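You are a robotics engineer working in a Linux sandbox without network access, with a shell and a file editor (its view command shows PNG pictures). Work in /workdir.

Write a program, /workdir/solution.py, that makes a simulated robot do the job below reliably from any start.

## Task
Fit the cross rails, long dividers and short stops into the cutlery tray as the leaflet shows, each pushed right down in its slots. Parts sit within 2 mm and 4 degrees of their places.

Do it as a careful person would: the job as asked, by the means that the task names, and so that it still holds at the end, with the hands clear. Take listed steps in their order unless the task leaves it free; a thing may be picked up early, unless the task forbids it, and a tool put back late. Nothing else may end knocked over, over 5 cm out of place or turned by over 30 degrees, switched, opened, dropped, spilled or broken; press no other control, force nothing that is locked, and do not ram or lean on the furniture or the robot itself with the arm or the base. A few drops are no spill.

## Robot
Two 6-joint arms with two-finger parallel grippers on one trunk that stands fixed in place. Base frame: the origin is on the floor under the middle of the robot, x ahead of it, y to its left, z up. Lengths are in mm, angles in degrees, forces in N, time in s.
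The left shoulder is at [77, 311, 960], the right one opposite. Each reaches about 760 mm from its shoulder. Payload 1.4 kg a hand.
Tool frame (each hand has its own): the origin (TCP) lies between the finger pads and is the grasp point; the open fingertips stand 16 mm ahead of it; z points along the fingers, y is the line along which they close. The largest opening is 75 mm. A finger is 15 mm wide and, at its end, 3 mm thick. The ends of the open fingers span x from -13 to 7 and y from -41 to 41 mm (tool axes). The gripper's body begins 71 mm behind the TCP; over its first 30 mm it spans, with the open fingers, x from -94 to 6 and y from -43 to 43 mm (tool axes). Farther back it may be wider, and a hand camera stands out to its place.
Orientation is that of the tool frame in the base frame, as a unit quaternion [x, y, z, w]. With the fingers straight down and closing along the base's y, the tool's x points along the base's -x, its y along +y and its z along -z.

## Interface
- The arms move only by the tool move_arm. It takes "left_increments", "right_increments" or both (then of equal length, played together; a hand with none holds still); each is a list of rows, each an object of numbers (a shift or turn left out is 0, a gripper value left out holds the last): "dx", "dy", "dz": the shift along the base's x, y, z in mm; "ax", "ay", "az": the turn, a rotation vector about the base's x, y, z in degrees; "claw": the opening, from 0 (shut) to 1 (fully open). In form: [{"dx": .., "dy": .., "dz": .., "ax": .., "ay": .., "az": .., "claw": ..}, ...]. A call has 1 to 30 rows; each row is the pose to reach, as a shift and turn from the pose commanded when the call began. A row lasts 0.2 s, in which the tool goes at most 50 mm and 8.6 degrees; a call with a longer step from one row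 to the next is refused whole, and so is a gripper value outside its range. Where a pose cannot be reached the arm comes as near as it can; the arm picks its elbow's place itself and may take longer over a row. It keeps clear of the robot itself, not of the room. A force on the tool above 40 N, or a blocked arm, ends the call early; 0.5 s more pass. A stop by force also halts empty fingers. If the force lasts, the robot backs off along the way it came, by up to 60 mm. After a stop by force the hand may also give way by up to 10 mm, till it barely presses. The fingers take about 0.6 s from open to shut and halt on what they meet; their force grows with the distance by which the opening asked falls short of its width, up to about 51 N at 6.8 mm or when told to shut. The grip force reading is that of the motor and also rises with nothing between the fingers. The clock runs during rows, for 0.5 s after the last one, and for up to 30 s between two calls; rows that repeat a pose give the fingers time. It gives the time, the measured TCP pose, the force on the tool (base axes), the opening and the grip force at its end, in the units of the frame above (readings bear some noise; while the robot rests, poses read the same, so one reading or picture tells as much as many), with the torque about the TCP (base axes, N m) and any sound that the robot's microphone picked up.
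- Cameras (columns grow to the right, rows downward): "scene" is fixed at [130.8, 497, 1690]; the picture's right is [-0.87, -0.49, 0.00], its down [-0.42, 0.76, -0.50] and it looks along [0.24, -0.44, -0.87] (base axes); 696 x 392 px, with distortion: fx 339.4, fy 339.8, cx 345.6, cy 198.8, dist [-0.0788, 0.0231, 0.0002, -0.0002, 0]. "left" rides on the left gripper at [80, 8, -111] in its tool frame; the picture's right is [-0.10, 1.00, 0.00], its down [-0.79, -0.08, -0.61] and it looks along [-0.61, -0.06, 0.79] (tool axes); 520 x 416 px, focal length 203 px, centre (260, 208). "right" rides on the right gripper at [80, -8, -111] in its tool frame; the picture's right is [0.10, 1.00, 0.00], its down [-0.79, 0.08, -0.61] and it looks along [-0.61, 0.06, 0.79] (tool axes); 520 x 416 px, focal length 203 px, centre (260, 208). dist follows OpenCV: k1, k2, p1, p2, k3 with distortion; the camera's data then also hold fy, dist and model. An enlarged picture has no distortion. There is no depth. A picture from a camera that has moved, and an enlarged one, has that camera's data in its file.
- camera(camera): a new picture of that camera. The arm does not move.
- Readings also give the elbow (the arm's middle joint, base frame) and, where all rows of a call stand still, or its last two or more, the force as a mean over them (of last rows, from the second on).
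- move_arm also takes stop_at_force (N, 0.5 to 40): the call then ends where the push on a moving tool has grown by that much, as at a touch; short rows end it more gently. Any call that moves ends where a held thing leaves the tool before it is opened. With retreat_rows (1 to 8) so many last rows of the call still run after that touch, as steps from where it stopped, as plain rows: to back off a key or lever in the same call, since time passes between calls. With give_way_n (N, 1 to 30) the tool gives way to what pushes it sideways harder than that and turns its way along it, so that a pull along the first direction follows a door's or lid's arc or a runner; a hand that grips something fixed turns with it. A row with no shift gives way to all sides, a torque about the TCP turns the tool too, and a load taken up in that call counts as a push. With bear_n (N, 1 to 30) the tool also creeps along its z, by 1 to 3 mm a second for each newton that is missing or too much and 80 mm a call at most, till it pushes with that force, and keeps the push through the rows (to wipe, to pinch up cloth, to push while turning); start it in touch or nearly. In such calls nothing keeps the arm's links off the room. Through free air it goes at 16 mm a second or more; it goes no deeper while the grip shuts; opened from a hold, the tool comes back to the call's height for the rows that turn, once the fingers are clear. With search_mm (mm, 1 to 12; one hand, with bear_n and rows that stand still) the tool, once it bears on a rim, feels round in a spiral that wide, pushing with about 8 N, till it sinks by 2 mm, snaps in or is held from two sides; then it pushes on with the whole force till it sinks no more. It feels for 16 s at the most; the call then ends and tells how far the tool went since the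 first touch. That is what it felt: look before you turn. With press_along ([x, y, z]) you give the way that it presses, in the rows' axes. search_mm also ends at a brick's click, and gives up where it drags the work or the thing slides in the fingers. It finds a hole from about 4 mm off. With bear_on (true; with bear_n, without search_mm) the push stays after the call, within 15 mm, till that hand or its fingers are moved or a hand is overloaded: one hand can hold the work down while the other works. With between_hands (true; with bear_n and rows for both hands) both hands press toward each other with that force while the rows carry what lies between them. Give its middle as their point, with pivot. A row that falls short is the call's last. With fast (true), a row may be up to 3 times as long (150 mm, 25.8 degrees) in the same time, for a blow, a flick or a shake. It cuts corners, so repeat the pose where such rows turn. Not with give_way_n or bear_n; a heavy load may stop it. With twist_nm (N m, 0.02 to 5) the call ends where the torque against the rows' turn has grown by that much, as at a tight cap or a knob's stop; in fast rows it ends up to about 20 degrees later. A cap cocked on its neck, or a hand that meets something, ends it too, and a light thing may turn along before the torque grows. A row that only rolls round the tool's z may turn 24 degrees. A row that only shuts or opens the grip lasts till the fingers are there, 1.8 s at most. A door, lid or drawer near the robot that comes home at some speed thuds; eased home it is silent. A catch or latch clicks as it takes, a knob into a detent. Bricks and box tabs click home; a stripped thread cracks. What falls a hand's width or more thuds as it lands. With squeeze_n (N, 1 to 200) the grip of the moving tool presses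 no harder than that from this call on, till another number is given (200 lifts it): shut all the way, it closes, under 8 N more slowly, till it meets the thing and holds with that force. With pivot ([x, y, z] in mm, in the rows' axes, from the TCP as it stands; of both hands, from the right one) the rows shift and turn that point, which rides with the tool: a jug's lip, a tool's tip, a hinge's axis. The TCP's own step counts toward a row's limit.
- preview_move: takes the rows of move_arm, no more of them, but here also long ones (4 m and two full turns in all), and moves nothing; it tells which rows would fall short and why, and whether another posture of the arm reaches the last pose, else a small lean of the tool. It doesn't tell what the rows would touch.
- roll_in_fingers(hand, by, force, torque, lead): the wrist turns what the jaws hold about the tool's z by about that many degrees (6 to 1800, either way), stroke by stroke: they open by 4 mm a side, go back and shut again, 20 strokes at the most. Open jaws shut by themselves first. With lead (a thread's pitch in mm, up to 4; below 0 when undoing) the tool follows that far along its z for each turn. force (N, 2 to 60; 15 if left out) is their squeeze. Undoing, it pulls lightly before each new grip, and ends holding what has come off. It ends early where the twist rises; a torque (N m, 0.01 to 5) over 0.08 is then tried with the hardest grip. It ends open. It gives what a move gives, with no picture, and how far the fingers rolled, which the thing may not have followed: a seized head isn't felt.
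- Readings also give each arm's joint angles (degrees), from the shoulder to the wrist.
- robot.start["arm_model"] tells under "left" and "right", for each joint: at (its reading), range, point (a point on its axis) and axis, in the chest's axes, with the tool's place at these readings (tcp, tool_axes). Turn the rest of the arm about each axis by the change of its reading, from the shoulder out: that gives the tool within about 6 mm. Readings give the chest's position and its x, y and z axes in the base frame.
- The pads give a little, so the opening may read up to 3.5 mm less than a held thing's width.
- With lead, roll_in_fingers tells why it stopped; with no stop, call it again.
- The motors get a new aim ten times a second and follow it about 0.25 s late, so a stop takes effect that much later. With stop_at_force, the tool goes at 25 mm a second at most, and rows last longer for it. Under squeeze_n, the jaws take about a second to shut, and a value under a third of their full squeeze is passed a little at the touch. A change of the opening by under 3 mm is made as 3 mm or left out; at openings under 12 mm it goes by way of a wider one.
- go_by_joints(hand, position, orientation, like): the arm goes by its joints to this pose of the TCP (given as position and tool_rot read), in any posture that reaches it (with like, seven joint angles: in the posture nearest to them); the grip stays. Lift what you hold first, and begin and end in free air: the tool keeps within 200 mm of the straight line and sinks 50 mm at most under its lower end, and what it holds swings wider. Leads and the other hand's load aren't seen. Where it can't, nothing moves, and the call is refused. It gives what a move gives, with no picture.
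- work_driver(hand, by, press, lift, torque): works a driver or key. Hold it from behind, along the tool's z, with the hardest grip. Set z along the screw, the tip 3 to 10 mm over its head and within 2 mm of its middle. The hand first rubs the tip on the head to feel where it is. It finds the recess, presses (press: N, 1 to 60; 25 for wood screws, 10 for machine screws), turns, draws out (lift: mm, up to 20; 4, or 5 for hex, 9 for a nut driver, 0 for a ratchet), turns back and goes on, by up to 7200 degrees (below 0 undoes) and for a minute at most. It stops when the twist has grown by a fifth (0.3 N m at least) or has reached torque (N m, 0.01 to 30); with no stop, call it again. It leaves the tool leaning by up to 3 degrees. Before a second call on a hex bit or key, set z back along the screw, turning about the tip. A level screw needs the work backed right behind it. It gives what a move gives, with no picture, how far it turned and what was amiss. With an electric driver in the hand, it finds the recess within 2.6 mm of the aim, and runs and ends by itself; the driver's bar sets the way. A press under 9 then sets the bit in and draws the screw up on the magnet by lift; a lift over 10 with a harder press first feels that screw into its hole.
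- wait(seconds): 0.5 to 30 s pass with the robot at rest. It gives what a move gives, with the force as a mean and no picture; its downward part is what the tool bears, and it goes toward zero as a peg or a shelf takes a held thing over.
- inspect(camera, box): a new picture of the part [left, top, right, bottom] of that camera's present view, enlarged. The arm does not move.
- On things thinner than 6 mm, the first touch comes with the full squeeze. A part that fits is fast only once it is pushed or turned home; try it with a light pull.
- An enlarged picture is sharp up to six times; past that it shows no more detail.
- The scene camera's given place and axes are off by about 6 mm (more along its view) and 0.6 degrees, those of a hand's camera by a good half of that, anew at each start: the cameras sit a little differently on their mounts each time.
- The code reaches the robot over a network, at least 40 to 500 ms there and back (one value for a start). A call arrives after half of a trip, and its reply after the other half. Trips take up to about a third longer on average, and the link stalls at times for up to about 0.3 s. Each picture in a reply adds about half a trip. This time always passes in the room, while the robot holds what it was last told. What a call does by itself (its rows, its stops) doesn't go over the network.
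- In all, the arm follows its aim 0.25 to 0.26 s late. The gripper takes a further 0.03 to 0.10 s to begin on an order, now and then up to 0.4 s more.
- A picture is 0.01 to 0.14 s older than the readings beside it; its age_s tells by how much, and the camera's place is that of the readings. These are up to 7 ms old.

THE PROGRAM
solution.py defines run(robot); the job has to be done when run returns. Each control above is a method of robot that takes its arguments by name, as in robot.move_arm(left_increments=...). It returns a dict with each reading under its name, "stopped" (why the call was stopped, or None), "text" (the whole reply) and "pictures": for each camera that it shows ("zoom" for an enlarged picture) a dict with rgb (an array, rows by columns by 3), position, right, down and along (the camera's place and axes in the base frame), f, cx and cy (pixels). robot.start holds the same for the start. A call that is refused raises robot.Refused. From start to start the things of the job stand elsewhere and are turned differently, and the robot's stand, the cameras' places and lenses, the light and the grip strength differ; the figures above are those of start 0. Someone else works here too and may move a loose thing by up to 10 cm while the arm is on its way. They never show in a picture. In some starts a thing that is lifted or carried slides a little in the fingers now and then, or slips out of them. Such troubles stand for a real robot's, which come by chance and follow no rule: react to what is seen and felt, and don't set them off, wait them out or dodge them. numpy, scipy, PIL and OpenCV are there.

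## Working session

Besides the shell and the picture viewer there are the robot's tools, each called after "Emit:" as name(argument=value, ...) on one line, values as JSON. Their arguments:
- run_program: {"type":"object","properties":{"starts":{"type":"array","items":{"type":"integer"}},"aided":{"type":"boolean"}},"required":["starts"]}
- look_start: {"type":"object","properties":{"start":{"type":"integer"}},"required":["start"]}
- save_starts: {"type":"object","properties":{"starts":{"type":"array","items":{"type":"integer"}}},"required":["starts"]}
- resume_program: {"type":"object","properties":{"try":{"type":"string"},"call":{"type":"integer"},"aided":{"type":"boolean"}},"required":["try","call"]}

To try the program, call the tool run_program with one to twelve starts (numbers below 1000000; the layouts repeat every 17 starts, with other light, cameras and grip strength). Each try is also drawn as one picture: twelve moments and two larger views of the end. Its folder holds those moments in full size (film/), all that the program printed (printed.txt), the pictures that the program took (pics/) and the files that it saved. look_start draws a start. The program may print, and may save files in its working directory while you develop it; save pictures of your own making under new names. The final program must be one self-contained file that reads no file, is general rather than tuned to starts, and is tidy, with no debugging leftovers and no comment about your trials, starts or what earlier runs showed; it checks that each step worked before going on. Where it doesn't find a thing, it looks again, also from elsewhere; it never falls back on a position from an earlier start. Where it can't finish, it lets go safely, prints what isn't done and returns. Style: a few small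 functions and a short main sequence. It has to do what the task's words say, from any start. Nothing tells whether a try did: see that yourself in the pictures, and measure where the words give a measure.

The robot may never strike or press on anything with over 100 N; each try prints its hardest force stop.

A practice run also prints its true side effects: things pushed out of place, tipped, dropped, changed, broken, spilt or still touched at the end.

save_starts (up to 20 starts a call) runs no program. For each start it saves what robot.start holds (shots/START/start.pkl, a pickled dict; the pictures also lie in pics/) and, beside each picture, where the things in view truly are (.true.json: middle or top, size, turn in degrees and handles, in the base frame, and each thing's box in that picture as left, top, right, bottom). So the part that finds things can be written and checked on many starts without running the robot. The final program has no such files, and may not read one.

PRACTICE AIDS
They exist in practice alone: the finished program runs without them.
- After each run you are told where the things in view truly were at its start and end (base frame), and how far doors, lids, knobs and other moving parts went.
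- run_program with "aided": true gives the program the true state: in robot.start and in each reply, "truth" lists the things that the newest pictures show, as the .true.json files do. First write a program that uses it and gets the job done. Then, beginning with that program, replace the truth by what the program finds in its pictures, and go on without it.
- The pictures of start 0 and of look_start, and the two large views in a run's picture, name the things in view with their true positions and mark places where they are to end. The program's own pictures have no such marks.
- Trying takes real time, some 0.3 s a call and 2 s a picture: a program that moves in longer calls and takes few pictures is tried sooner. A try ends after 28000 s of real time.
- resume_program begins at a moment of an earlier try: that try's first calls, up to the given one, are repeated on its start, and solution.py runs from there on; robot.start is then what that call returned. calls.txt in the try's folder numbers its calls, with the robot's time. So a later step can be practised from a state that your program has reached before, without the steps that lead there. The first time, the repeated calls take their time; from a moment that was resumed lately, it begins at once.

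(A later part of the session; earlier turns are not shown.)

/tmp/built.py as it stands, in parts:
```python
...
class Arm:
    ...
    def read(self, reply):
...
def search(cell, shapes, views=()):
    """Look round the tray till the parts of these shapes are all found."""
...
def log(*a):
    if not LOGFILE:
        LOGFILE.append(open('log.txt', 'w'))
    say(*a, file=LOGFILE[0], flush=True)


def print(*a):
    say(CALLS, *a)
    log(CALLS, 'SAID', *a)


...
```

```bash
cd /workdir/runs; python3 - <<'E'
import glob,re,numpy as np,collections
acc={}
for f in sorted(glob.glob('02[3-9]_*/log.txt')+glob.glob('03*/log.txt')):
    for seg in open(f).read().split('=====')[1:]:
        name=re.search(r'name=(\w+ \w+)',seg)[1]
        if name=='short stop': continue
        H=[(np.array(m[1].split(),float),m[2]) for m in re.finditer(r'state .*? h=\[([^\]]*)\](.*)',seg) if 'home' not in m[2]]
        for i,(h,r) in enumerate(H):
            if 20<h.max()<47 and i+1<len(H):
                acc.setdefault(name,[]).append((h.max(),np.ptp(H[i+1][0]),H[i+1][0].mean(),f.split('/')[0])); break
for n,a in acc.items():
    m=np.array([x[0] for x in a]); print(n,len(a),'accepted at max height',np.histogram(m,[20,36,40,42,44,45,46,47])[0])
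    print('  next state of those over 44:',[(round(x[0],1),round(x[1]),round(x[2])) for x in a if x[0]>44])
E
```

```text
cross rail 94 accepted at max height [22 42 11  4  6  2  7]
  next state of those over 44: [(np.float64(46.1), 1, 11), (np.float64(46.9), 3, 17), (np.float64(44.7), 1, 14), (np.float64(46.2), 1, 16), (np.float64(44.2), 2, 11), (np.float64(45.9), 1, 15), (np.float64(46.6), 1, 16), (np.float64(44.9), 2, 15), (np.float64(44.6), 1, 14), (np.float64(45.8), 2, 16), (np.float64(46.5), 2, 17), (np.float64(44.8), 1, 11), (np.float64(46.0), 1, 16), (np.float64(46.1), 1, 16), (np.float64(44.4), 3, 12)]
long divider 119 accepted at max height [ 3 16 10 44 21 16  9]
  next state of those over 44: [(np.float64(46.3), 2, 15), (np.float64(45.8), 4, 10), (np.float64(46.4), 3, 11), (np.float64(44.3), 2, 14), (np.float64(45.0), 1, 15), (np.float64(45.0), 1, 15), (np.float64(46.6), 3, 14), (np.float64(45.4), 3, 10), (np.float64(44.8), 1, 12), (np.float64(45.4), 2, 11), (np.float64(44.8), 4, 10), (np.float64(44.8), 2, 9), (np.float64(44.2), 2, 12), (np.float64(44.5), 2, 11), (np.float64(45.1), 3, 10), (np.float64(45.1), 3, 11), (np.float64(45.0), 1, 14), (np.float64(46.4), 2, 16), (np.float64(44.5), 1, 14), (np.float64(45.6), 2, 10), (np.float64(45.0), 3, 15), (np.float64(44.6), 4, 10), (np.float64(45.4), 1, 15), (np.float64(46.7), 2, 17), (np.float64(44.5), 0, 16), (np.float64(45.8), 4, 10), (np.float64(44.2), 3, 10), (np.float64(45.1), 3, 12), (np.float64(45.1), 3, 11), (np.float64(44.9), 2, 10), (np.float64(44.6), 3, 10), (np.float64(46.2), 2, 17), (np.float64(46.6), 2, 17), (np.float64(44.7), 3, 10), (np.float64(44.6), 3, 12), (np.float64(45.6), 3, 14), (np.float64(45.0), 3, 11), (np.float64(44.3), 4, 10), (np.float64(46.7), 3, 14), (np.float64(46.6), 2, 18), (np.float64(44.2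), 4, 9), (np.float64(44.6), 3, 12), (np.float64(44.9), 2, 10)]
```

```bash
cd /workdir/dev; ls; wc -l src/*; cmp final_v3.txt ../solution.py && echo same; cat src/d_cell.py
```

```text
base.py
build.py
data.py
dbg.py
draw.py
ed.py
exp1.py
exp10.py
exp11.py
exp2.py
exp3.py
exp5.py
exp6.py
exp7.py
exp8.py
exp9.py
final.py
final_v1.txt
final_v2.txt
final_v3.txt
full.py
inject.py
kin.py
mont.py
plans.py
rec.py
replay.py
sim.py
src
src_v1
st.py
util.py
vis.py
  147 src/a_geometry.py
  168 src/b_vision.py
   98 src/b_wsearch.py
   52 src/b_xstray.py
  236 src/c_arm.py
  191 src/d_cell.py
  153 src/d_survey.py
  195 src/e_plan.py
  298 src/f_skills.py
   71 src/g_main.py
 1609 total
same
SAFE_Z = TABLE_Z + 78
# From where a hand seeks the tray (x, y toward its own side, z, heading, lean), and spots round the tray to look down on.
POSTS = ((300, 250, 1060, -25, 15), (330, 80, 1080, -20, 10), (300, 300, 1060, 10, 15), (240, 180, 1080, -45, 0))
SPOTS = ((0, -240), (0, 200), (-80, -290), (-80, 270), (60, -200), (60, 170), (0, -380), (0, 360), (-180, -100), (-180, 100))


def viewpoint(arm, target, heading, lean, distance):
    """The tool pose at which the camera has the target in the free part of its picture."""
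    tool = hand_pose((0, 0, 0), heading, lean)
    return pose(target - apply(tool @ arm.mount, distance * unit(np.array([0, -0.45, 1])))) @ tool


def reachable(arm, tools):
    """Those of these poses that are in free air and well within reach, each with its joint angles."""
    found = []
    for tool in tools:
        points = apply(tool, hand_points(FULL_OPENING))
        if points[:, 2].min() > SAFE_Z + 30 and points[:, 0].min() > 160:
            joints, miss = arm.solve(tool, arm.zero, margin=12)
            if miss < 1:
                found.append((tool, joints))
    return found


def viewpoints(arm, target, distances):
    bearing = np.degrees(np.arctan2(*(target - arm.pivots[0])[1::-1]))
    return reachable(arm, [viewpoint(arm, target, bearing + turn, lean, distance)
                           for distance, lean, turn in product(distances, (0, 15, 30), (0, -40, 40, -80, 80))])


class Cell:
    """What is known of the tray and the parts, and the arms that look at them."""

    def __init__(self, robot):
        self.arms = [Arm(robot, side) for side in ('left', 'right')]
        self.tray, self.loose, self.done, self.missed = None, [], [], []

    @property
    def fitted(self):
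        return [self.tray] + self.done

    @property
    def things(self):
        return self.fitted + self.loose

    @property
    def middle(self):
        return raised(self.tray.pose, 50)[:3, 3]

    @property
    def ahead(self):
        """The tray's pose, with x away from the robot."""
        return self.tray.pose @ WAYS_ROUND[int(self.tray.pose[0, 0] < 0)]

    def besides(self, part):
        return [thing for thing in self.things if thing is not part]

    def empty(self, shape):
        return [seat for seat in SEATS[shape] if not any(part.seat is seat for part in self.done)]

    def lacks(self, shape):
        return len(self.empty(shape)) > sum(part.shape is shape for part in self.loose)

    def tick_off(self, part, seat):
        part.pose, part.seat = self.tray.pose @ seat, seat
        self.done.append(part)

    def other(self, arm):
        return self.arms[arm is self.arms[0]]

    def look(self, arm, *enlarged):
        return arm.picture(*enlarged).hide(self.other(arm).lumps())

    def move_tray(self, motion):
        for thing in self.fitted:
            thing.pose = motion @ thing.pose

    def travel(self, arm, tool, opening=None):
        """Up, across and down."""
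        points = np.vstack(hand_lumps(arm.opening) + ([apply(arm.hold, arm.held.shape.points)] if arm.held else []))
        rise, fall = (SAFE_Z - apply(end, points)[:, 2].min() for end in (arm.tool, tool))
        if rise > 5:
            arm.move(raised(arm.tool, rise), speed=120)
        arm.correct(inv(arm.fix))
        arm.move(*([raised(tool, fall)] if fall > 5 else []), tool, opening=opening, pause=2)

    def park(self, arm):
        self.travel(arm, hand_pose((270, 420 * arm.sign, TABLE_Z + 250), 0))

    def make_room(self, worker, *tools):
        """Park the idle arm if it is near the way of the working one through these poses."""
        idle = self.other(worker)
        tree = cKDTree(np.vstack(idle.lumps()))
        joints = np.linspace(*[worker.solve(tool, worker.zero)[0] for tool in (tools[0], tools[-1])], 4)
        if min(tree.query(np.vstack(worker.lumps(q)))[0].min() for q in joints) < 80:
            self.park(idle)

    def stand_by(self, arm, part):
        """Put an empty hand where it is clear of the other arm and faces the part."""
        lumps = self.other(arm).lumps()
        tree, middle = cKDTree(np.vstack(lumps)), part.points.mean(0)

        def cost(option):
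            tool, joints = option
            view = View(arm.lens, tool @ arm.mount).hide(lumps)
            sight = middle - view.eye[:3, 3]
            end_on = (unit(sight[:2]) @ part.pose[:2, 0]) ** 2
            room = tree.query(np.vstack(arm.lumps(joints)))[0].min()
            beyond = apply(inv(self.ahead) @ tool, PALM)[:, 0].max() - 150
            return (8 * (1 - view.shows(part)) + 6 * end_on + max(0, 90 - room) / 5 + max(0, beyond) / 10
                    + np.linalg.norm(sight) / 150 + np.abs(joints - arm.joints).max() / 100)

        options = reachable(arm, [viewpoint(arm, (middle + self.middle) / 2, -arm.sign * heading, lean, distance)
                                  for heading, lean, distance in product(range(-15, 120, 15), (20, 33, 45), (290, 360, 450))])
        tool, joints = min(options or [(arm.tool, arm.joints)], key=cost)
        debug('post', tool=twist(tool)[:3], heading=yaw(tool @ DOWN), joints=joints, cost=cost((tool, joints)), options=len(options))
        if np.abs(joints - arm.joints).max() > 3:
            self.travel(arm, tool, FULL_OPENING)

    def place_eye(self, arm, view, doubt):
        """Correct the arm's pose, which is off by up to doubt degrees, by where its camera sees the tray."""
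        stride, spread = np.degrees(3 / view.focal), np.array((2, 2, 2, 0.5, 0.5, 0.5)) * doubt
        lattice = (0, 0, 4 * doubt, doubt + 0.5, doubt + 0.5, doubt - 1), (1, 1, 15, stride, stride, 2.5)
        share, motion = match([view], self.fitted, self.things, view.eye, spread, *lattice)
        if share > 0.4:
            view.eye = inv(motion) @ view.eye
            share, motion = match([view], self.fitted, self.things, view.eye, spread)
            view.eye = inv(motion) @ view.eye
        debug('eye', view, self.fitted, self.things, share=share, moved=gap(arm.tool, view.eye @ inv(arm.mount)))
        if share > 0.68:
            arm.correct(view.eye @ inv(arm.eye))
        view.eye = arm.eye
        return share > 0.68

    def follow_tray(self, arm, view):
        """As place_eye, for an arm at rest in free air: a shift along the table counts as the tray's."""
        fix = arm.fix
        if not self.place_eye(arm, view, 2):
            return False
        shift = on_table(fix @ inv(arm.fix) @ self.tray.pose) @ inv(self.tray.pose)
        self.move_tray(shift)
        arm.correct(shift)
        view.eye = arm.eye
        return True

    def seek_tray(self, arm):
        """Look far round its last place for a tray that was moved."""
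        view = self.look(arm)
        share, motion = match([view], self.fitted, self.things, self.tray.pose, (4, 4, 2, 0.5, 0.5, 1),
                              (105, 105, 0, 0, 0, 20), (5, 5, 1, 1, 1, 2.5))
        debug('seek', share=share, moved=twist(inv(self.tray.pose) @ motion @ self.tray.pose))
        if share > 0.6:
            self.move_tray(on_table(motion @ self.tray.pose) @ inv(self.tray.pose))

    def observe(self, arm, part):
        """An enlarged view of a part and the tray from an empty hand, as a list that is empty if the tray is not in it."""
        middle = apply(part.pose, (0, 0, part.shape.size[2] / 3))
        times = 1.28 * np.linalg.norm(arm.eye[:3, 3] - middle) / (part.shape.size[0] / 2 + 100)
        view = self.look(arm, middle, max(1.2, times))
        if self.follow_tray(arm, view):
            return [view]
        self.seek_tray(arm)
        return [view] if self.follow_tray(arm, view) else []

    def see_again(self, part, views):
        """As see_part, for a part that lies about as it was last seen."""
        spread = (3, 3, 3, 2, 2, 2) if part.strayed else (3, 3, 2, 0.3, 0.3, 1)
        self.see_part(part, views, part.pose, spread, (12, 9, 3 + 6 * part.strayed, 0, 0, 2), (2, 1.5, 3, 1, 1, 1))
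        return self.see_lengthwise(part, views)

    def see_lengthwise(self, part, views):
        """As see_part, from places all along the part's own line: its notches look alike."""
        start, count, fits = part.pose, int(part.shape.size[0] / 24), []
        for shift in range(-count, count + 1):
            part.pose = start @ pose((8 * shift, 0, 0))
            share = self.see_part(part, views, part.pose, (3, 1, 1, 0.3, 0.3, 0.3))
            fits.append(Fit(share - 0.04 * bool(shift), part.pose))
        share, part.pose = best_fit(fits)
        return share

    def see_part(self, part, views, frame, spread, *lattice):
        """Move the part to where the views show it; gives the share of its edges that fit."""
        share, motion = match(views, [part], self.things, frame, spread, *lattice)
        before = part.pose
        if share > 0.3:
            part.pose = motion @ part.pose
            share, motion = match(views, [part], self.things, frame, np.array(spread) / 3)
        part.pose = motion @ part.pose if share > 0.4 else before
        for view in views:
            debug('part', view, [part], self.things, share=share, moved=twist(inv(frame) @ part.pose @ inv(before) @ frame))
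        return share
```

```bash
cd /workdir/dev; cat src/d_survey.py src/g_main.py
```

```text
LOOK_ALIKES = {RAIL: [(0, 0, 0), (180, 0, 0)],
               DIVIDER: [(0, 0, 0), (180, 0, 0), (0, 180, 0), (0, 0, 180)],
               STOP: [(0, pitch, 0) for pitch in (0, 90, 180, 270)]}


def find_tray(cell, arm):
    """Look from post to post for the tray; gives the joint angles and the true camera pose where it was seen."""
    for x, y, z, heading, lean in POSTS:
        cell.travel(arm, hand_pose((x, y * arm.sign, z), heading * arm.sign, lean), FULL_OPENING)
        view = arm.picture()
        arm.find_fingers(view)
        view.eye = arm.eye
        seen = locate_tray(view)
        if seen is not None:
            cell.tray = cell.tray or Thing(TRAY, on_table(seen))
            seen = seen @ WAYS_ROUND[int(seen[:3, 0] @ cell.tray.pose[:3, 0] < 0)]
            return arm.joints, cell.tray.pose @ inv(seen) @ view.eye
    raise Trouble(f'the {arm.side} camera does not find the tray')


def calibrate(cell, arm):
    """Look at the tray from well-spread postures and fit the arm's model to what the camera saw; gives the views."""
    sightings, views = [find_tray(cell, arm)], []
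    arm.calibrate(sightings)
    options = viewpoints(arm, cell.middle, (260, 330))
    while options and len(sightings) < 5:
        distances = [min(np.linalg.norm(joints - seen) for seen, _ in sightings) for _, joints in options]
        cell.travel(arm, options.pop(np.argmax(distances))[0])
        view = arm.picture()
        arm.find_fingers(view)
        view.eye = arm.eye
        if cell.place_eye(arm, view, 5):
            sightings.append((arm.joints, view.eye))
            views.append(view)
            misses = arm.calibrate(sightings)
            debug('miss', joints=arm.joints, miss=misses, offsets=arm.offsets, base=twist(arm.base))
            if misses.max() > 5:
                sightings.pop(misses.argmax())
                arm.calibrate(sightings)
        else:
            sightings = [find_tray(cell, arm)]
            arm.calibrate(sightings)
    return views


def find_parts(cell, views, shape):
    """Add the parts of this shape that near views show well to the loose ones."""
    def fitted(part, place, near):
        part.pose, turn = place, 200 / shape.size[0]
        lattice = (shape.size[0] / 5, 8, 4, 0, 0, 3 * turn), (3, 2, 4, 1, 1, turn)
        share = cell.see_part(part, near, place, (3, 3, 3, 0.3, 0.3, turn), *lattice)
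        share = cell.see_lengthwise(part, near) if share > 0.4 else share
        debug('found', name=shape.name, share=share, views=len(near), at=twist(part.pose), err=find_error(cell, part))
        return Fit(share, part.pose)

    for place in part_places(views, shape, cell.tray):
        others, part = cell.things, Thing(shape, place @ WAYS_ROUND[int(place[:3, 0] @ cell.tray.pose[:3, 0] < 0)])
        if cell.lacks(shape) and clearances(part.points, others).min() > 1:
            near = [view for view in views if view.shows(part) > 0.6 and np.linalg.norm((view.eye - place)[:2, 3]) < 330]
            near = sorted(near, key=lambda view: np.linalg.norm((view.eye - place)[:2, 3]))[:2]
            cell.loose.append(part)
            best = fitted(part, part.pose, near)
            if shape is DIVIDER and best.share > 0.5:
                turned = fitted(part, best.pose @ HALF_TURN, near)
                best = best_fit([best, fitted(part, turned.pose @ HALF_TURN, near)])
                best = turned if turned.share > best.share + 0.15 else best
            part.pose = best.pose
            hidden = min([(cast(view.eye[:3, 3], part.points, cell.fitted)[0] < 1).mean() for view in near], default=1)
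            debug('kept', share=best.share, hidden=hidden, clear=clearances(part.points, others).min())
            if best.share < 0.6 or hidden > 0.45 or part.pose[2, 3] > FOOT_Z + 5 or clearances(part.points, others).min() < 0:
                cell.loose.remove(part)


def look_at(cell, target, distance=360, earlier=(), times=None):
    """A view of the target from above and from elsewhere than the earlier ones, as a list that is empty if no hand gets there."""
    def cost(option):
        arm, tool = option
        eye = tool @ arm.mount
        apart = min([np.linalg.norm((eye - view.eye)[:3, 3]) for view in earlier] + [220])
        tray_seen = min(0.5, View(arm.lens, eye).shows(cell.tray))
        return np.linalg.norm(eye[:2, 3] - target[:2]) + np.linalg.norm(arm.pivots[0] - tool[:3, 3]) / 4 - 2 * apart - 800 * tray_seen

    aims = target, target + 90 * unit(cell.middle - target)
    options = [(arm, tool) for arm, aim in product(cell.arms, aims) for tool, _ in viewpoints(arm, aim, (distance,))]
    if not options:
        return []
    arm, tool = min(options, key=cost)
    cell.make_room(arm, arm.tool, tool)
    cell.travel(arm, tool, FULL_OPENING)
    view = cell.look(arm)
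    if not cell.place_eye(arm, view, 2):
        cell.seek_tray(arm)
        cell.place_eye(arm, view, 2)
    return [cell.look(arm, target, times) if times else view]


def search(cell, shapes, views=()):
    """Look round the tray till the parts of these shapes are all found."""
    views = list(views)
    for spots in zip(SPOTS[::2], SPOTS[1::2]):
        if any(map(cell.lacks, shapes)):
            views += [view for spot in spots for view in look_at(cell, apply(cell.ahead, (*spot, 40)))]
            for shape in filter(cell.lacks, SEATS if views else ()):
                find_parts(cell, views, shape)


def find_stray(cell, part, views, reach):
    """Add the part to the loose ones if the views show it, any way up, round its last place."""
    shape, last, others = part.shape, part.pose, cell.things
    middle, turns = pose((0, 0, shape.size[2] / 2)), np.degrees(2 / shape.size[[2, 0, 0]])

    def fitted(place, turn):
        part.pose, stride = place @ pose(turn=turn) @ inv(middle), np.r_[3, 3, 3, 3 * turns]
        share = cell.see_part(part, views, part.pose @ middle, 1.3 * stride, stride * (1 + shape.size[0] // 40, 1, 1, 1, 1, 1), stride)
        return Fit(share + 0.03 * min(0, clearances(part.points, others).min() + 2, part.points[:, 2].min() - TABLE_Z + 2), part.pose)

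    places = stray_places(views, shape, others, last, reach)
    cell.loose.append(part)
    stayed = Fit(cell.see_again(part, views), part.pose)
    best = best_fit(fitted(place, turn) for place in places[:4] for turn in LOOK_ALIKES[shape])
    best = best_fit([fitted(best.pose @ middle, turn) for turn in LOOK_ALIKES[shape]])
    debug('stayed', share=stayed.share, best=best.share)
    best = stayed if stayed.share > max(0.7, best.share - 0.06) else best
    part.pose = best.pose
    for view in views:
        debug('stray', view, [part], cell.things, share=best.share, at=twist(inv(cell.tray.pose) @ part.pose), err=stray_error(cell, part))
    if best.share < 0.7:
        part.pose = last
        cell.loose.remove(part)
    return best.share >= 0.7


def recover(cell, part):
    """Look for a part that is no longer where it should be. It may also have dropped into a seat."""
    cell.loose.remove(part)
    part.strayed, target, views = True, np.r_[part.points.mean(0)[:2], TABLE_Z + 30], []
    for reach, distance, times in ((35, 300, 1.6), (35, 240, 1.6), (90, 380, 1.3)):
        for _ in range(3):
            views += look_at(cell, target, distance, views[-3:], times)
        if views and find_stray(cell, part, views[-3:], reach):
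            break
    for seat, way in product(cell.empty(part.shape), WAYS_ROUND):
        if np.linalg.norm(part.points - apply(cell.tray.pose @ seat @ way, part.shape.points), axis=1).max() < 3:
            cell.loose = [other for other in cell.loose if other is not part]
            return cell.tick_off(part, seat)


def survey(cell):
    views = []
    for arm in cell.arms:
        cell.park(cell.other(arm))
        views += calibrate(cell, arm)
    search(cell, SEATS, views)
def fit(cell, plan):
    """One go at taking a part and seating it."""
    debug('=====', name=plan.part.shape.name, arm=plan.arm.side, cost=plan.cost, seat=plan.seat[:2, 3], width=plan.grip.width, lean=np.degrees(np.arccos(-plan.grip.pose[2, 2])), giver=plan.giver.grip.width if plan.giver else 0)
    (hand_over if plan.giver else pick)(cell, plan)
    insert(cell, plan)
    let_go(plan.arm, plan.grip.width + 16)
    press_home(cell, plan)
    cell.loose.remove(plan.part)
    cell.tick_off(plan.part, plan.seat)


def free_hands(cell, plan, origin):
    """After a failed go, set the part down if it is still held, and open and lift the hands."""
    for step in filter(None, (plan, plan.giver)):
        if step.arm.held:
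            with suppress(Trouble):
                put_back(cell, step, origin)
        let_go(step.arm, max(step.arm.opening, step.opening), unit(plan.part.pose[:3, :3] @ step.grip.away + (0, 0, 9)))
        if step.giver:
            cell.park(step.arm)


def try_plan(cell, plan):
    """Fit the part, or first push it to a better place. Unless it is then seated, look where it has got to."""
    part, origin = plan.part, plan.part.pose
    pushes = shoves(cell, part) if plan.cost > (AWKWARD if part.strayed else HOPELESS - 1) else ()
    push = min(pushes, key=by_cost, default=None)
    if push and push.cost < plan.cost - 10:
        shove(cell, push)
    elif plan.arm:
        try:
            return fit(cell, plan)
        except Exception as trouble:
            print(f'Trying again: {trouble}.')
            free_hands(cell, plan, origin)
    recover(cell, part)


def fill_seats(cell, shape):
    for _ in range(len(SEATS[shape]) + 8):
        search(cell, [shape])
        try_plan(cell, next_plan(cell, shape))
        if not cell.empty(shape):
            return
    raise Trouble(f'too many tries at a {shape.name}')


def fill_tray(cell):
    survey(cell)
    fill_seats(cell, RAIL)
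    fill_seats(cell, DIVIDER)
    home, pulled = cell.middle, too_far(cell, STOP)
    if pulled:
        slide_tray(cell, apply(cell.ahead, (-PULL, 0, 0)))
    try:
        fill_seats(cell, STOP)
    finally:
        if pulled:
            slide_tray(cell, home)


def run(robot):
    cell = Cell(robot)
    try:
        fill_tray(cell)
    except Exception as trouble:
        print(f'Stopped: {trouble}.')
    for arm in cell.arms:
        cell.park(arm)
    left = [f'{len(cell.empty(shape))} {shape.name}' for shape in SEATS if cell.empty(shape)]
    print('Not fitted: ' + ', '.join(left) if left else 'All nine parts are seated.')
```

```bash
cd /workdir/dev; cat src/f_skills.py
```

```text
RIM, EAR_LEDGE, PLAIN_LANE = 50, 12, 15
PRESS_ALONG = {RAIL: 35, DIVIDER: 70, STOP: 0}


def grasp(cell, plan):
    """Line the hand up with the part by sight, and shut it."""
    arm, part, away, views = plan.arm, plan.part, plan.grip.away, []
    cell.missed.append(part.pose @ plan.take)
    if part.shape is STOP:
        cell.stand_by(arm, part)
        views = cell.observe(arm, part)
    over = part.pose @ pose(70 * unit(away)) @ plan.take
    cell.travel(arm, raised(over, max(0, SAFE_Z - 12 - apply(over, TIP)[2])), FULL_OPENING)
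    views.append(cell.look(arm))
    cell.place_eye(arm, views[-1], 2)
    if cell.see_again(part, views) < 0.5:
        raise Trouble(f'a {part.shape.name} is not where it was')
    arm.grip(plan.opening)
    arm.move(part.pose @ pose(away) @ plan.take, speed=100, pause=2)
    if cell.see_part(part, [cell.look(arm)], part.pose, (0.5, 2, 0.7, 0.3, 0.3, 1), (0, 3, 0, 0, 0, 0), (1, 1.5, 1, 1, 1, 1)) < 0.4:
        raise Trouble(f'a {part.shape.name} is not under the hand')
    arm.move(part.pose @ plan.take, speed=60)
    if all(arm.settle(part.pose @ plan.take) > limit for limit in (3, 5)):
        debug('blocked', miss=gap(arm.tool, part.pose @ plan.take), F=arm.force, opening=plan.opening, take=twist(plan.take), tip=apply(plan.take, TIP), err=find_error(cell, part))
        raise Trouble(f'the hand does not get to a {part.shape.name}')
    arm.grip(0)
    debug('shut', miss=twist(inv(arm.tool) @ part.pose @ plan.take), w=arm.opening)
    if abs(arm.opening - plan.grip.width) > 3.5:
        raise Trouble(f'the fingers missed a {part.shape.name}')
    cell.missed.pop()
    arm.held, arm.hold = part, inv(arm.tool) @ part.pose @ plan.take @ inv(plan.grip.pose)


def pick(cell, plan):
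    """Take the part and lift it clear."""
    cell.make_room(plan.arm, raised(plan.part.pose @ plan.take, 60), raised(cell.tray.pose @ plan.seat @ plan.grip.pose, 70))
    grasp(cell, plan)
    plan.arm.move(raised(plan.arm.tool, 20), speed=50)


def hand_over(cell, plan):
    """One hand picks the part up as it lies and holds it out for the other to take by its top."""
    giver, part = plan.giver, plan.part
    cell.park(plan.arm)
    pick(cell, giver)
    cell.travel(giver.arm, cell.tray.pose @ giver.seat @ inv(giver.arm.hold))
    cell.stand_by(plan.arm, part)
    watch(cell, giver, 4)
    grasp(cell, plan)
    let_go(giver.arm, giver.grip.width + 20, -giver.arm.tool[:3, 2])
    cell.park(giver.arm)


def shove(cell, push):
    """With the shut fingertips, push a part that no hand gets round to where one does."""
    _, arm, tool, shift, part = push
    debug('shove', shift=shift[:3, 3], spot=apply(inv(cell.tray.pose) @ tool, TIP), cost=push.cost, arm=arm.side, heading=yaw(tool @ DOWN), lean=np.degrees(np.arccos(-tool[2, 2])))
    cell.missed.append(tool)
    cell.make_room(arm, arm.tool, tool)
    cell.travel(arm, raised(tool, 70), FULL_OPENING)
    cell.place_eye(arm, cell.look(arm), 2)
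    arm.grip(0)
    arm.move(raised(tool, 20), tool, speed=60)
    arm.settle(tool)
    arm.move(shift @ tool, speed=40)
    arm.settle(shift @ tool, 4, 2)
    let_go(arm, 0)
    part.pose = shift @ part.pose


def offset(cell, plan):
    """Where the part is from its seat: lengthwise, and across and up at its two ends."""
    seen = inv(cell.tray.pose @ plan.seat) @ plan.part.pose
    ends = apply(seen, np.outer((-1, 1), (plan.part.shape.size[0] / 2, 0, 0)))
    return seen[0, 3], ends[:, 1], ends[:, 2]


def both_views(cell, plan, doubt):
    far, own = cell.observe(cell.other(plan.arm), plan.part), cell.look(plan.arm)
    if not cell.place_eye(plan.arm, own, doubt) and not far:
        raise Trouble('neither camera sees the tray')
    return [own] + far


def watch(cell, plan, doubt=1):
    """Look at the held part and the tray with both hands' cameras. The part can slide and swivel between the pads."""
    arm, part = plan.arm, plan.part
    slip = twist(arm.hold @ plan.grip.pose) * (1, 0, 1, 0, 1, 0)
    arm.hold = pose(slip[:3], slip[3:]) @ inv(plan.grip.pose)
    views = both_views(cell, plan, doubt)
    part.pose = arm.tool @ arm.hold
    spread = (0.5 * doubt, 0.5, 0.5 * doubt, 0.25, 0.25 * doubt, 0.25)
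    swivel = np.degrees(1 / np.linalg.norm(apply(arm.hold, part.shape.points)[:, ::2], axis=1).max())
    in_lane = part.shape is STOP and offset(cell, plan)[2].max() < RIM - 5
    for reach, stride in [(0, 2)] if in_lane else [(4 + 4 * doubt, 2), (36, 3)]:
        lattice = np.outer((reach, stride), (1, 0, 1, 0, swivel, 0)) + [[0], [1e-6]]
        share = cell.see_part(part, views, arm.tool, spread, *lattice, 0.15)
        if share > 0.5 + doubt / 16:
            break
    if 0.4 < share < 0.5 + doubt / 16 and part.shape is not STOP:
        cell.see_lengthwise(part, views)
    arm.hold = inv(arm.tool) @ part.pose
    debug('state', x=offset(cell, plan)[0], y=offset(cell, plan)[1], h=offset(cell, plan)[2], F=arm.force, slip=twist(arm.hold @ plan.grip.pose), err=true_error(cell, plan))
    return offset(cell, plan)


def work(cell, plan, place, push, shake=(0, 0, 0), rows=28):
    """Aim the part at a place near its seat and push it, shaking it lengthwise, across and round the upright.

    place, push (force and moment about the middle of the part's foot) and shake are in the seat's frame."""
    arm = plan.arm
    debug('work', offset=twist(place), push=push, shake=shake)
    place = cell.tray.pose @ plan.seat @ place
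    tool = place @ inv(arm.hold)
    aims = []
    for phase in np.linspace(0, 2 * np.pi, rows if any(shake) else 1):
        along, across, turn = np.sin(phase * np.array((2, 1, 3))) * shake
        force, moment = np.add(push, (along, across, 0, 0, 0, turn)).reshape(2, 3) @ place[:3, :3].T
        aims.append(arm.aim_for(tool, np.r_[force, moment + np.cross(place[:3, 3] - tool[:3, 3], force)]))
    arm.play(arm.line(arm.aim, aims[0], 40) + aims[1:] + aims[-1:])


def set_down(cell, plan, ledge):
    """Line the part up just over this place in the seat's frame, where it meets a ledge, and lower it there."""
    arm = plan.arm
    for _ in range(3):
        tool = cell.tray.pose @ plan.seat @ raised(pose(ledge), 5) @ inv(arm.hold)
        arm.move(tool, speed=60)
        arm.settle(tool)
        along, across, heights = watch(cell, plan, 2)
        if abs(along - ledge[0]) < 1 and np.abs(across - ledge[1]).max() < 1 + ledge[1] / 5 and np.ptp(heights) < 2.5:
            break
    arm.play(arm.line(arm.aim, raised(arm.aim, max(-8, ledge[2] - 0.5 - heights.mean())), 30))


def enter_grooves(cell, plan):
    """Get a long part's near end into its groove, push it home lengthwise, then find the far groove."""
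    length, near = plan.part.shape.size[0], np.sign(plan.grip.pose[0, 0])
    ledge = (-1.5 * near, 0, RIM)
    set_down(cell, plan, ledge)
    work(cell, plan, pose(ledge), (0, 0, -3, 0, 0.3 * length * near, 0))
    for turn in range(6):
        along, across, heights = watch(cell, plan)
        if heights.max() < RIM - 3:
            return True
        if abs(along) > 4 or np.abs(across).max() > 5:
            return False
        force, dipped = 1.0 + 0.3 * turn, heights.min() < RIM - 2.5 and np.ptp(heights) > 0.7
        low = (-1, 1)[heights.argmin()] if dipped else -np.sign(along)
        dip = pose((0, 0, RIM - 3), (0, low * np.degrees(6 / length), 0))
        work(cell, plan, dip, ((0.7 + 0.8 * dipped) * low, 0, -3 - dipped, 0, 0, 0), (0, force, force * length * dipped))
    return False


def pass_ledge(cell, plan, ledge, shake):
    set_down(cell, plan, ledge)
    work(cell, plan, pose(ledge), (0, 0, -2.5, 0, 0, 0))
    for turn in range(5):
        along, across, heights = watch(cell, plan)
        if heights.mean() < ledge[2] - 2.5:
            return True
        if abs(along) > 4 or heights.mean() > ledge[2] + 5:
            return False
        work(cell, plan, pose(ledge), (0, 0, -3, 0, 0, 0), np.array(shake) * (1 + turn / 4))
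    return False


def enter_lane(cell, plan):
    """Get a stop's body between the lane's walls where they are plain, and then its ears into their notches."""
    return (pass_ledge(cell, plan, (0, PLAIN_LANE, RIM), (1.2, 0, 0))
            and sink(cell, plan, (0, PLAIN_LANE, EAR_LEDGE + 8))
            and pass_ledge(cell, plan, (0, 0, EAR_LEDGE), (0, 1.5, 120)))


def sink(cell, plan, goal=(0, 0, 0)):
    """Lower the part between its guides to this place in the seat's frame, shaking it where it catches."""
    left, stuck = offset(cell, plan)[2].mean() - goal[2], 0
    for _ in range(12):
        if left < 2.5 + goal[2] / 4 or stuck == 5:
            break
        if stuck:
            force = 1.0 + 0.4 * stuck
            work(cell, plan, raised(pose(goal), left), (0, 0, -4, 0, 0, 0), (force, force, 100 * force))
        else:
            work(cell, plan, raised(pose(goal), max(0, left - 26)), (0, 0, -1 if goal[2] else -3, 0, 0, 0))
        before, left = left, watch(cell, plan)[2].mean() - goal[2]
        stuck = stuck + 1 if before - left < (4 if stuck else np.clip(before - 7, 0.5, 19)) else 0
    return left < 2.5 + goal[2] / 4


def insert(cell, plan):
    """Bring the held part as far down into its seat as the grip allows."""
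    arm, is_stop = plan.arm, plan.part.shape is STOP
    cell.travel(arm, cell.tray.pose @ plan.seat @ pose((0, PLAIN_LANE * is_stop, RIM + 22)) @ inv(arm.hold))
    cell.stand_by(cell.other(arm), plan.part)
    for _ in range(3):
        watch(cell, plan, 4)
        if plan.part.shape.size[2] - apply(inv(arm.hold), TIP)[2] < 8 and not plan.grip.short:
            raise Trouble(f'a {plan.part.shape.name} has slid down in the fingers')
        if (enter_lane if is_stop else enter_grooves)(cell, plan):
            if not plan.grip.short and sink(cell, plan):
                work(cell, plan, np.eye(4), (0, 0, -8, 0, 0, 0))
            return
        arm.move(arm.tool, raised(arm.tool, RIM + 15 - offset(cell, plan)[2].min()), speed=60)
    raise Trouble(f'a {plan.part.shape.name} does not go into its slots')


def let_go(arm, opening, away=(0, 0, 1)):
    arm.held = None
    arm.play(arm.line(arm.aim, arm.aim_for(arm.tool), 60))
    arm.grip(min(opening, FULL_OPENING))
    arm.move(pose(np.multiply(away, 55)) @ arm.tool, speed=100, pause=2)


def put_back(cell, plan, origin):
    """Set the held part down where it was taken from, or on the tray if that was the other hand."""
    arm = plan.arm
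    place = cell.tray.pose @ raised(plan.seat, RIM) if plan.giver else origin @ plan.take @ inv(plan.grip.pose)
    cell.travel(arm, raised(place, 25) @ inv(arm.hold))
    cell.place_eye(arm, cell.look(arm), 2)
    for height in (14, 2):
        arm.move(raised(place, height) @ inv(arm.hold), speed=40)
        arm.settle(raised(place, height) @ inv(arm.hold))
    arm.play(arm.line(arm.aim, raised(arm.aim, -8), 30))


def height_left(cell, plan):
    """How far the cameras see the freed part above its seat; infinite if it is not in or over its slots."""
    part, tilt = plan.part, np.degrees(3 / plan.part.shape.size[0])
    views = both_views(cell, plan, 3)
    part.pose = cell.tray.pose @ plan.seat
    share = cell.see_part(part, views, part.pose, (0.3, 0.3, 1, 0.3, tilt / 3, 0.2), (0, 0, 42, 0, 9 * tilt, 0), (1, 1, 1.5, 1, tilt, 1))
    debug('state', x=offset(cell, plan)[0], y=offset(cell, plan)[1], h=offset(cell, plan)[2], home=share, err=true_error(cell, plan))
    return offset(cell, plan)[2].max() if share > 0.5 else np.inf


def press(cell, plan):
    """Push the part's higher end down with the shut fingertips."""
    arm, shape, heights = plan.arm, plan.part.shape, offset(cell, plan)[2]
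    tool = cell.tray.pose @ plan.seat @ plan.grip.pose
    top = apply(cell.tray.pose @ plan.seat, (PRESS_ALONG[shape] * (-1, 1)[heights.argmax()], 0, shape.size[2]))
    tool = pose(top - apply(tool, TIP)) @ tool
    over = raised(tool, max(0, heights.max()) + 8)
    arm.move(raised(over, 25), opening=0, pause=4)
    arm.move(over, speed=60)
    arm.settle(over)
    aims = arm.line(arm.aim, arm.aim_for(tool), 30)
    arm.play(aims + arm.line(aims[-1], arm.aim_for(tool, np.array((0, 0, -7, 0, 0, 0))), 40))
    arm.move(tool, raised(over, 37), speed=100)
    arm.grip(FULL_OPENING)


def press_home(cell, plan):
    """Press the freed part while it is not seen right down."""
    height = height_left(cell, plan)
    for turn in range(3):
        if height > 1.5 or plan.grip.short and not turn:
            press(cell, plan)
            height = height_left(cell, plan)
    if height > 2:
        raise Trouble(f'a {plan.part.shape.name} is not seen right down in its slots')


def drag_tray(cell, distance):
    """Take the tray by its near wall and slide it this far from the robot, pushing harder till it is there."""
    walls = [(arm, hand_pose((-145, 30 * arm.sign, 38), -90 * arm.sign, 10) @ pose((0, 0, -16))) for arm in cell.arms]
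    arm, wall = min(walls, key=lambda pair: strain(pair[0], [cell.ahead @ pair[1]], 90))
    cell.park(cell.other(arm))
    cell.stand_by(arm, cell.tray)
    cell.observe(arm, cell.tray)
    for height, opening in ((70, FULL_OPENING), (30, 34)):
        cell.travel(arm, raised(cell.ahead @ wall, height), opening)
        cell.place_eye(arm, cell.look(arm), 3)
    arm.move(cell.ahead @ wall, speed=60)
    if arm.settle(cell.ahead @ wall) < 5:
        arm.grip(0)
        before, way = arm.tool, np.sign(distance) * cell.ahead[:3, 0]
        goal = pose(abs(distance) * way) @ before
        debug('tray held', w=arm.opening, miss=gap(before, cell.ahead @ wall))
        for force in range(0, 11, 2):
            if gap(arm.tool, goal)[:3] @ way > 6:
                aims = arm.line(arm.aim, arm.aim_for(goal, np.r_[force * way, 0, 0, 0]), 50)
                arm.play(aims + aims[-1:])
                debug('dragged', force=force, left=gap(arm.tool, goal), F=arm.force)
        cell.move_tray(on_table(arm.tool @ inv(before) @ cell.tray.pose) @ inv(cell.tray.pose))
    let_go(arm, 34)
    cell.stand_by(arm, cell.tray)
    cell.observe(arm, cell.tray)
    debug('tray slid', tray=twist(cell.tray.pose), asked=distance)


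def slide_tray(cell, goal):
    """Drag the tray lengthwise till its middle is seen abreast of this point."""
    for _ in range(3):
        distance = np.clip(apply(inv(cell.ahead), goal)[0], -PULL, 2 * PULL)
        if abs(distance) < 12:
            return
        drag_tray(cell, distance)
```

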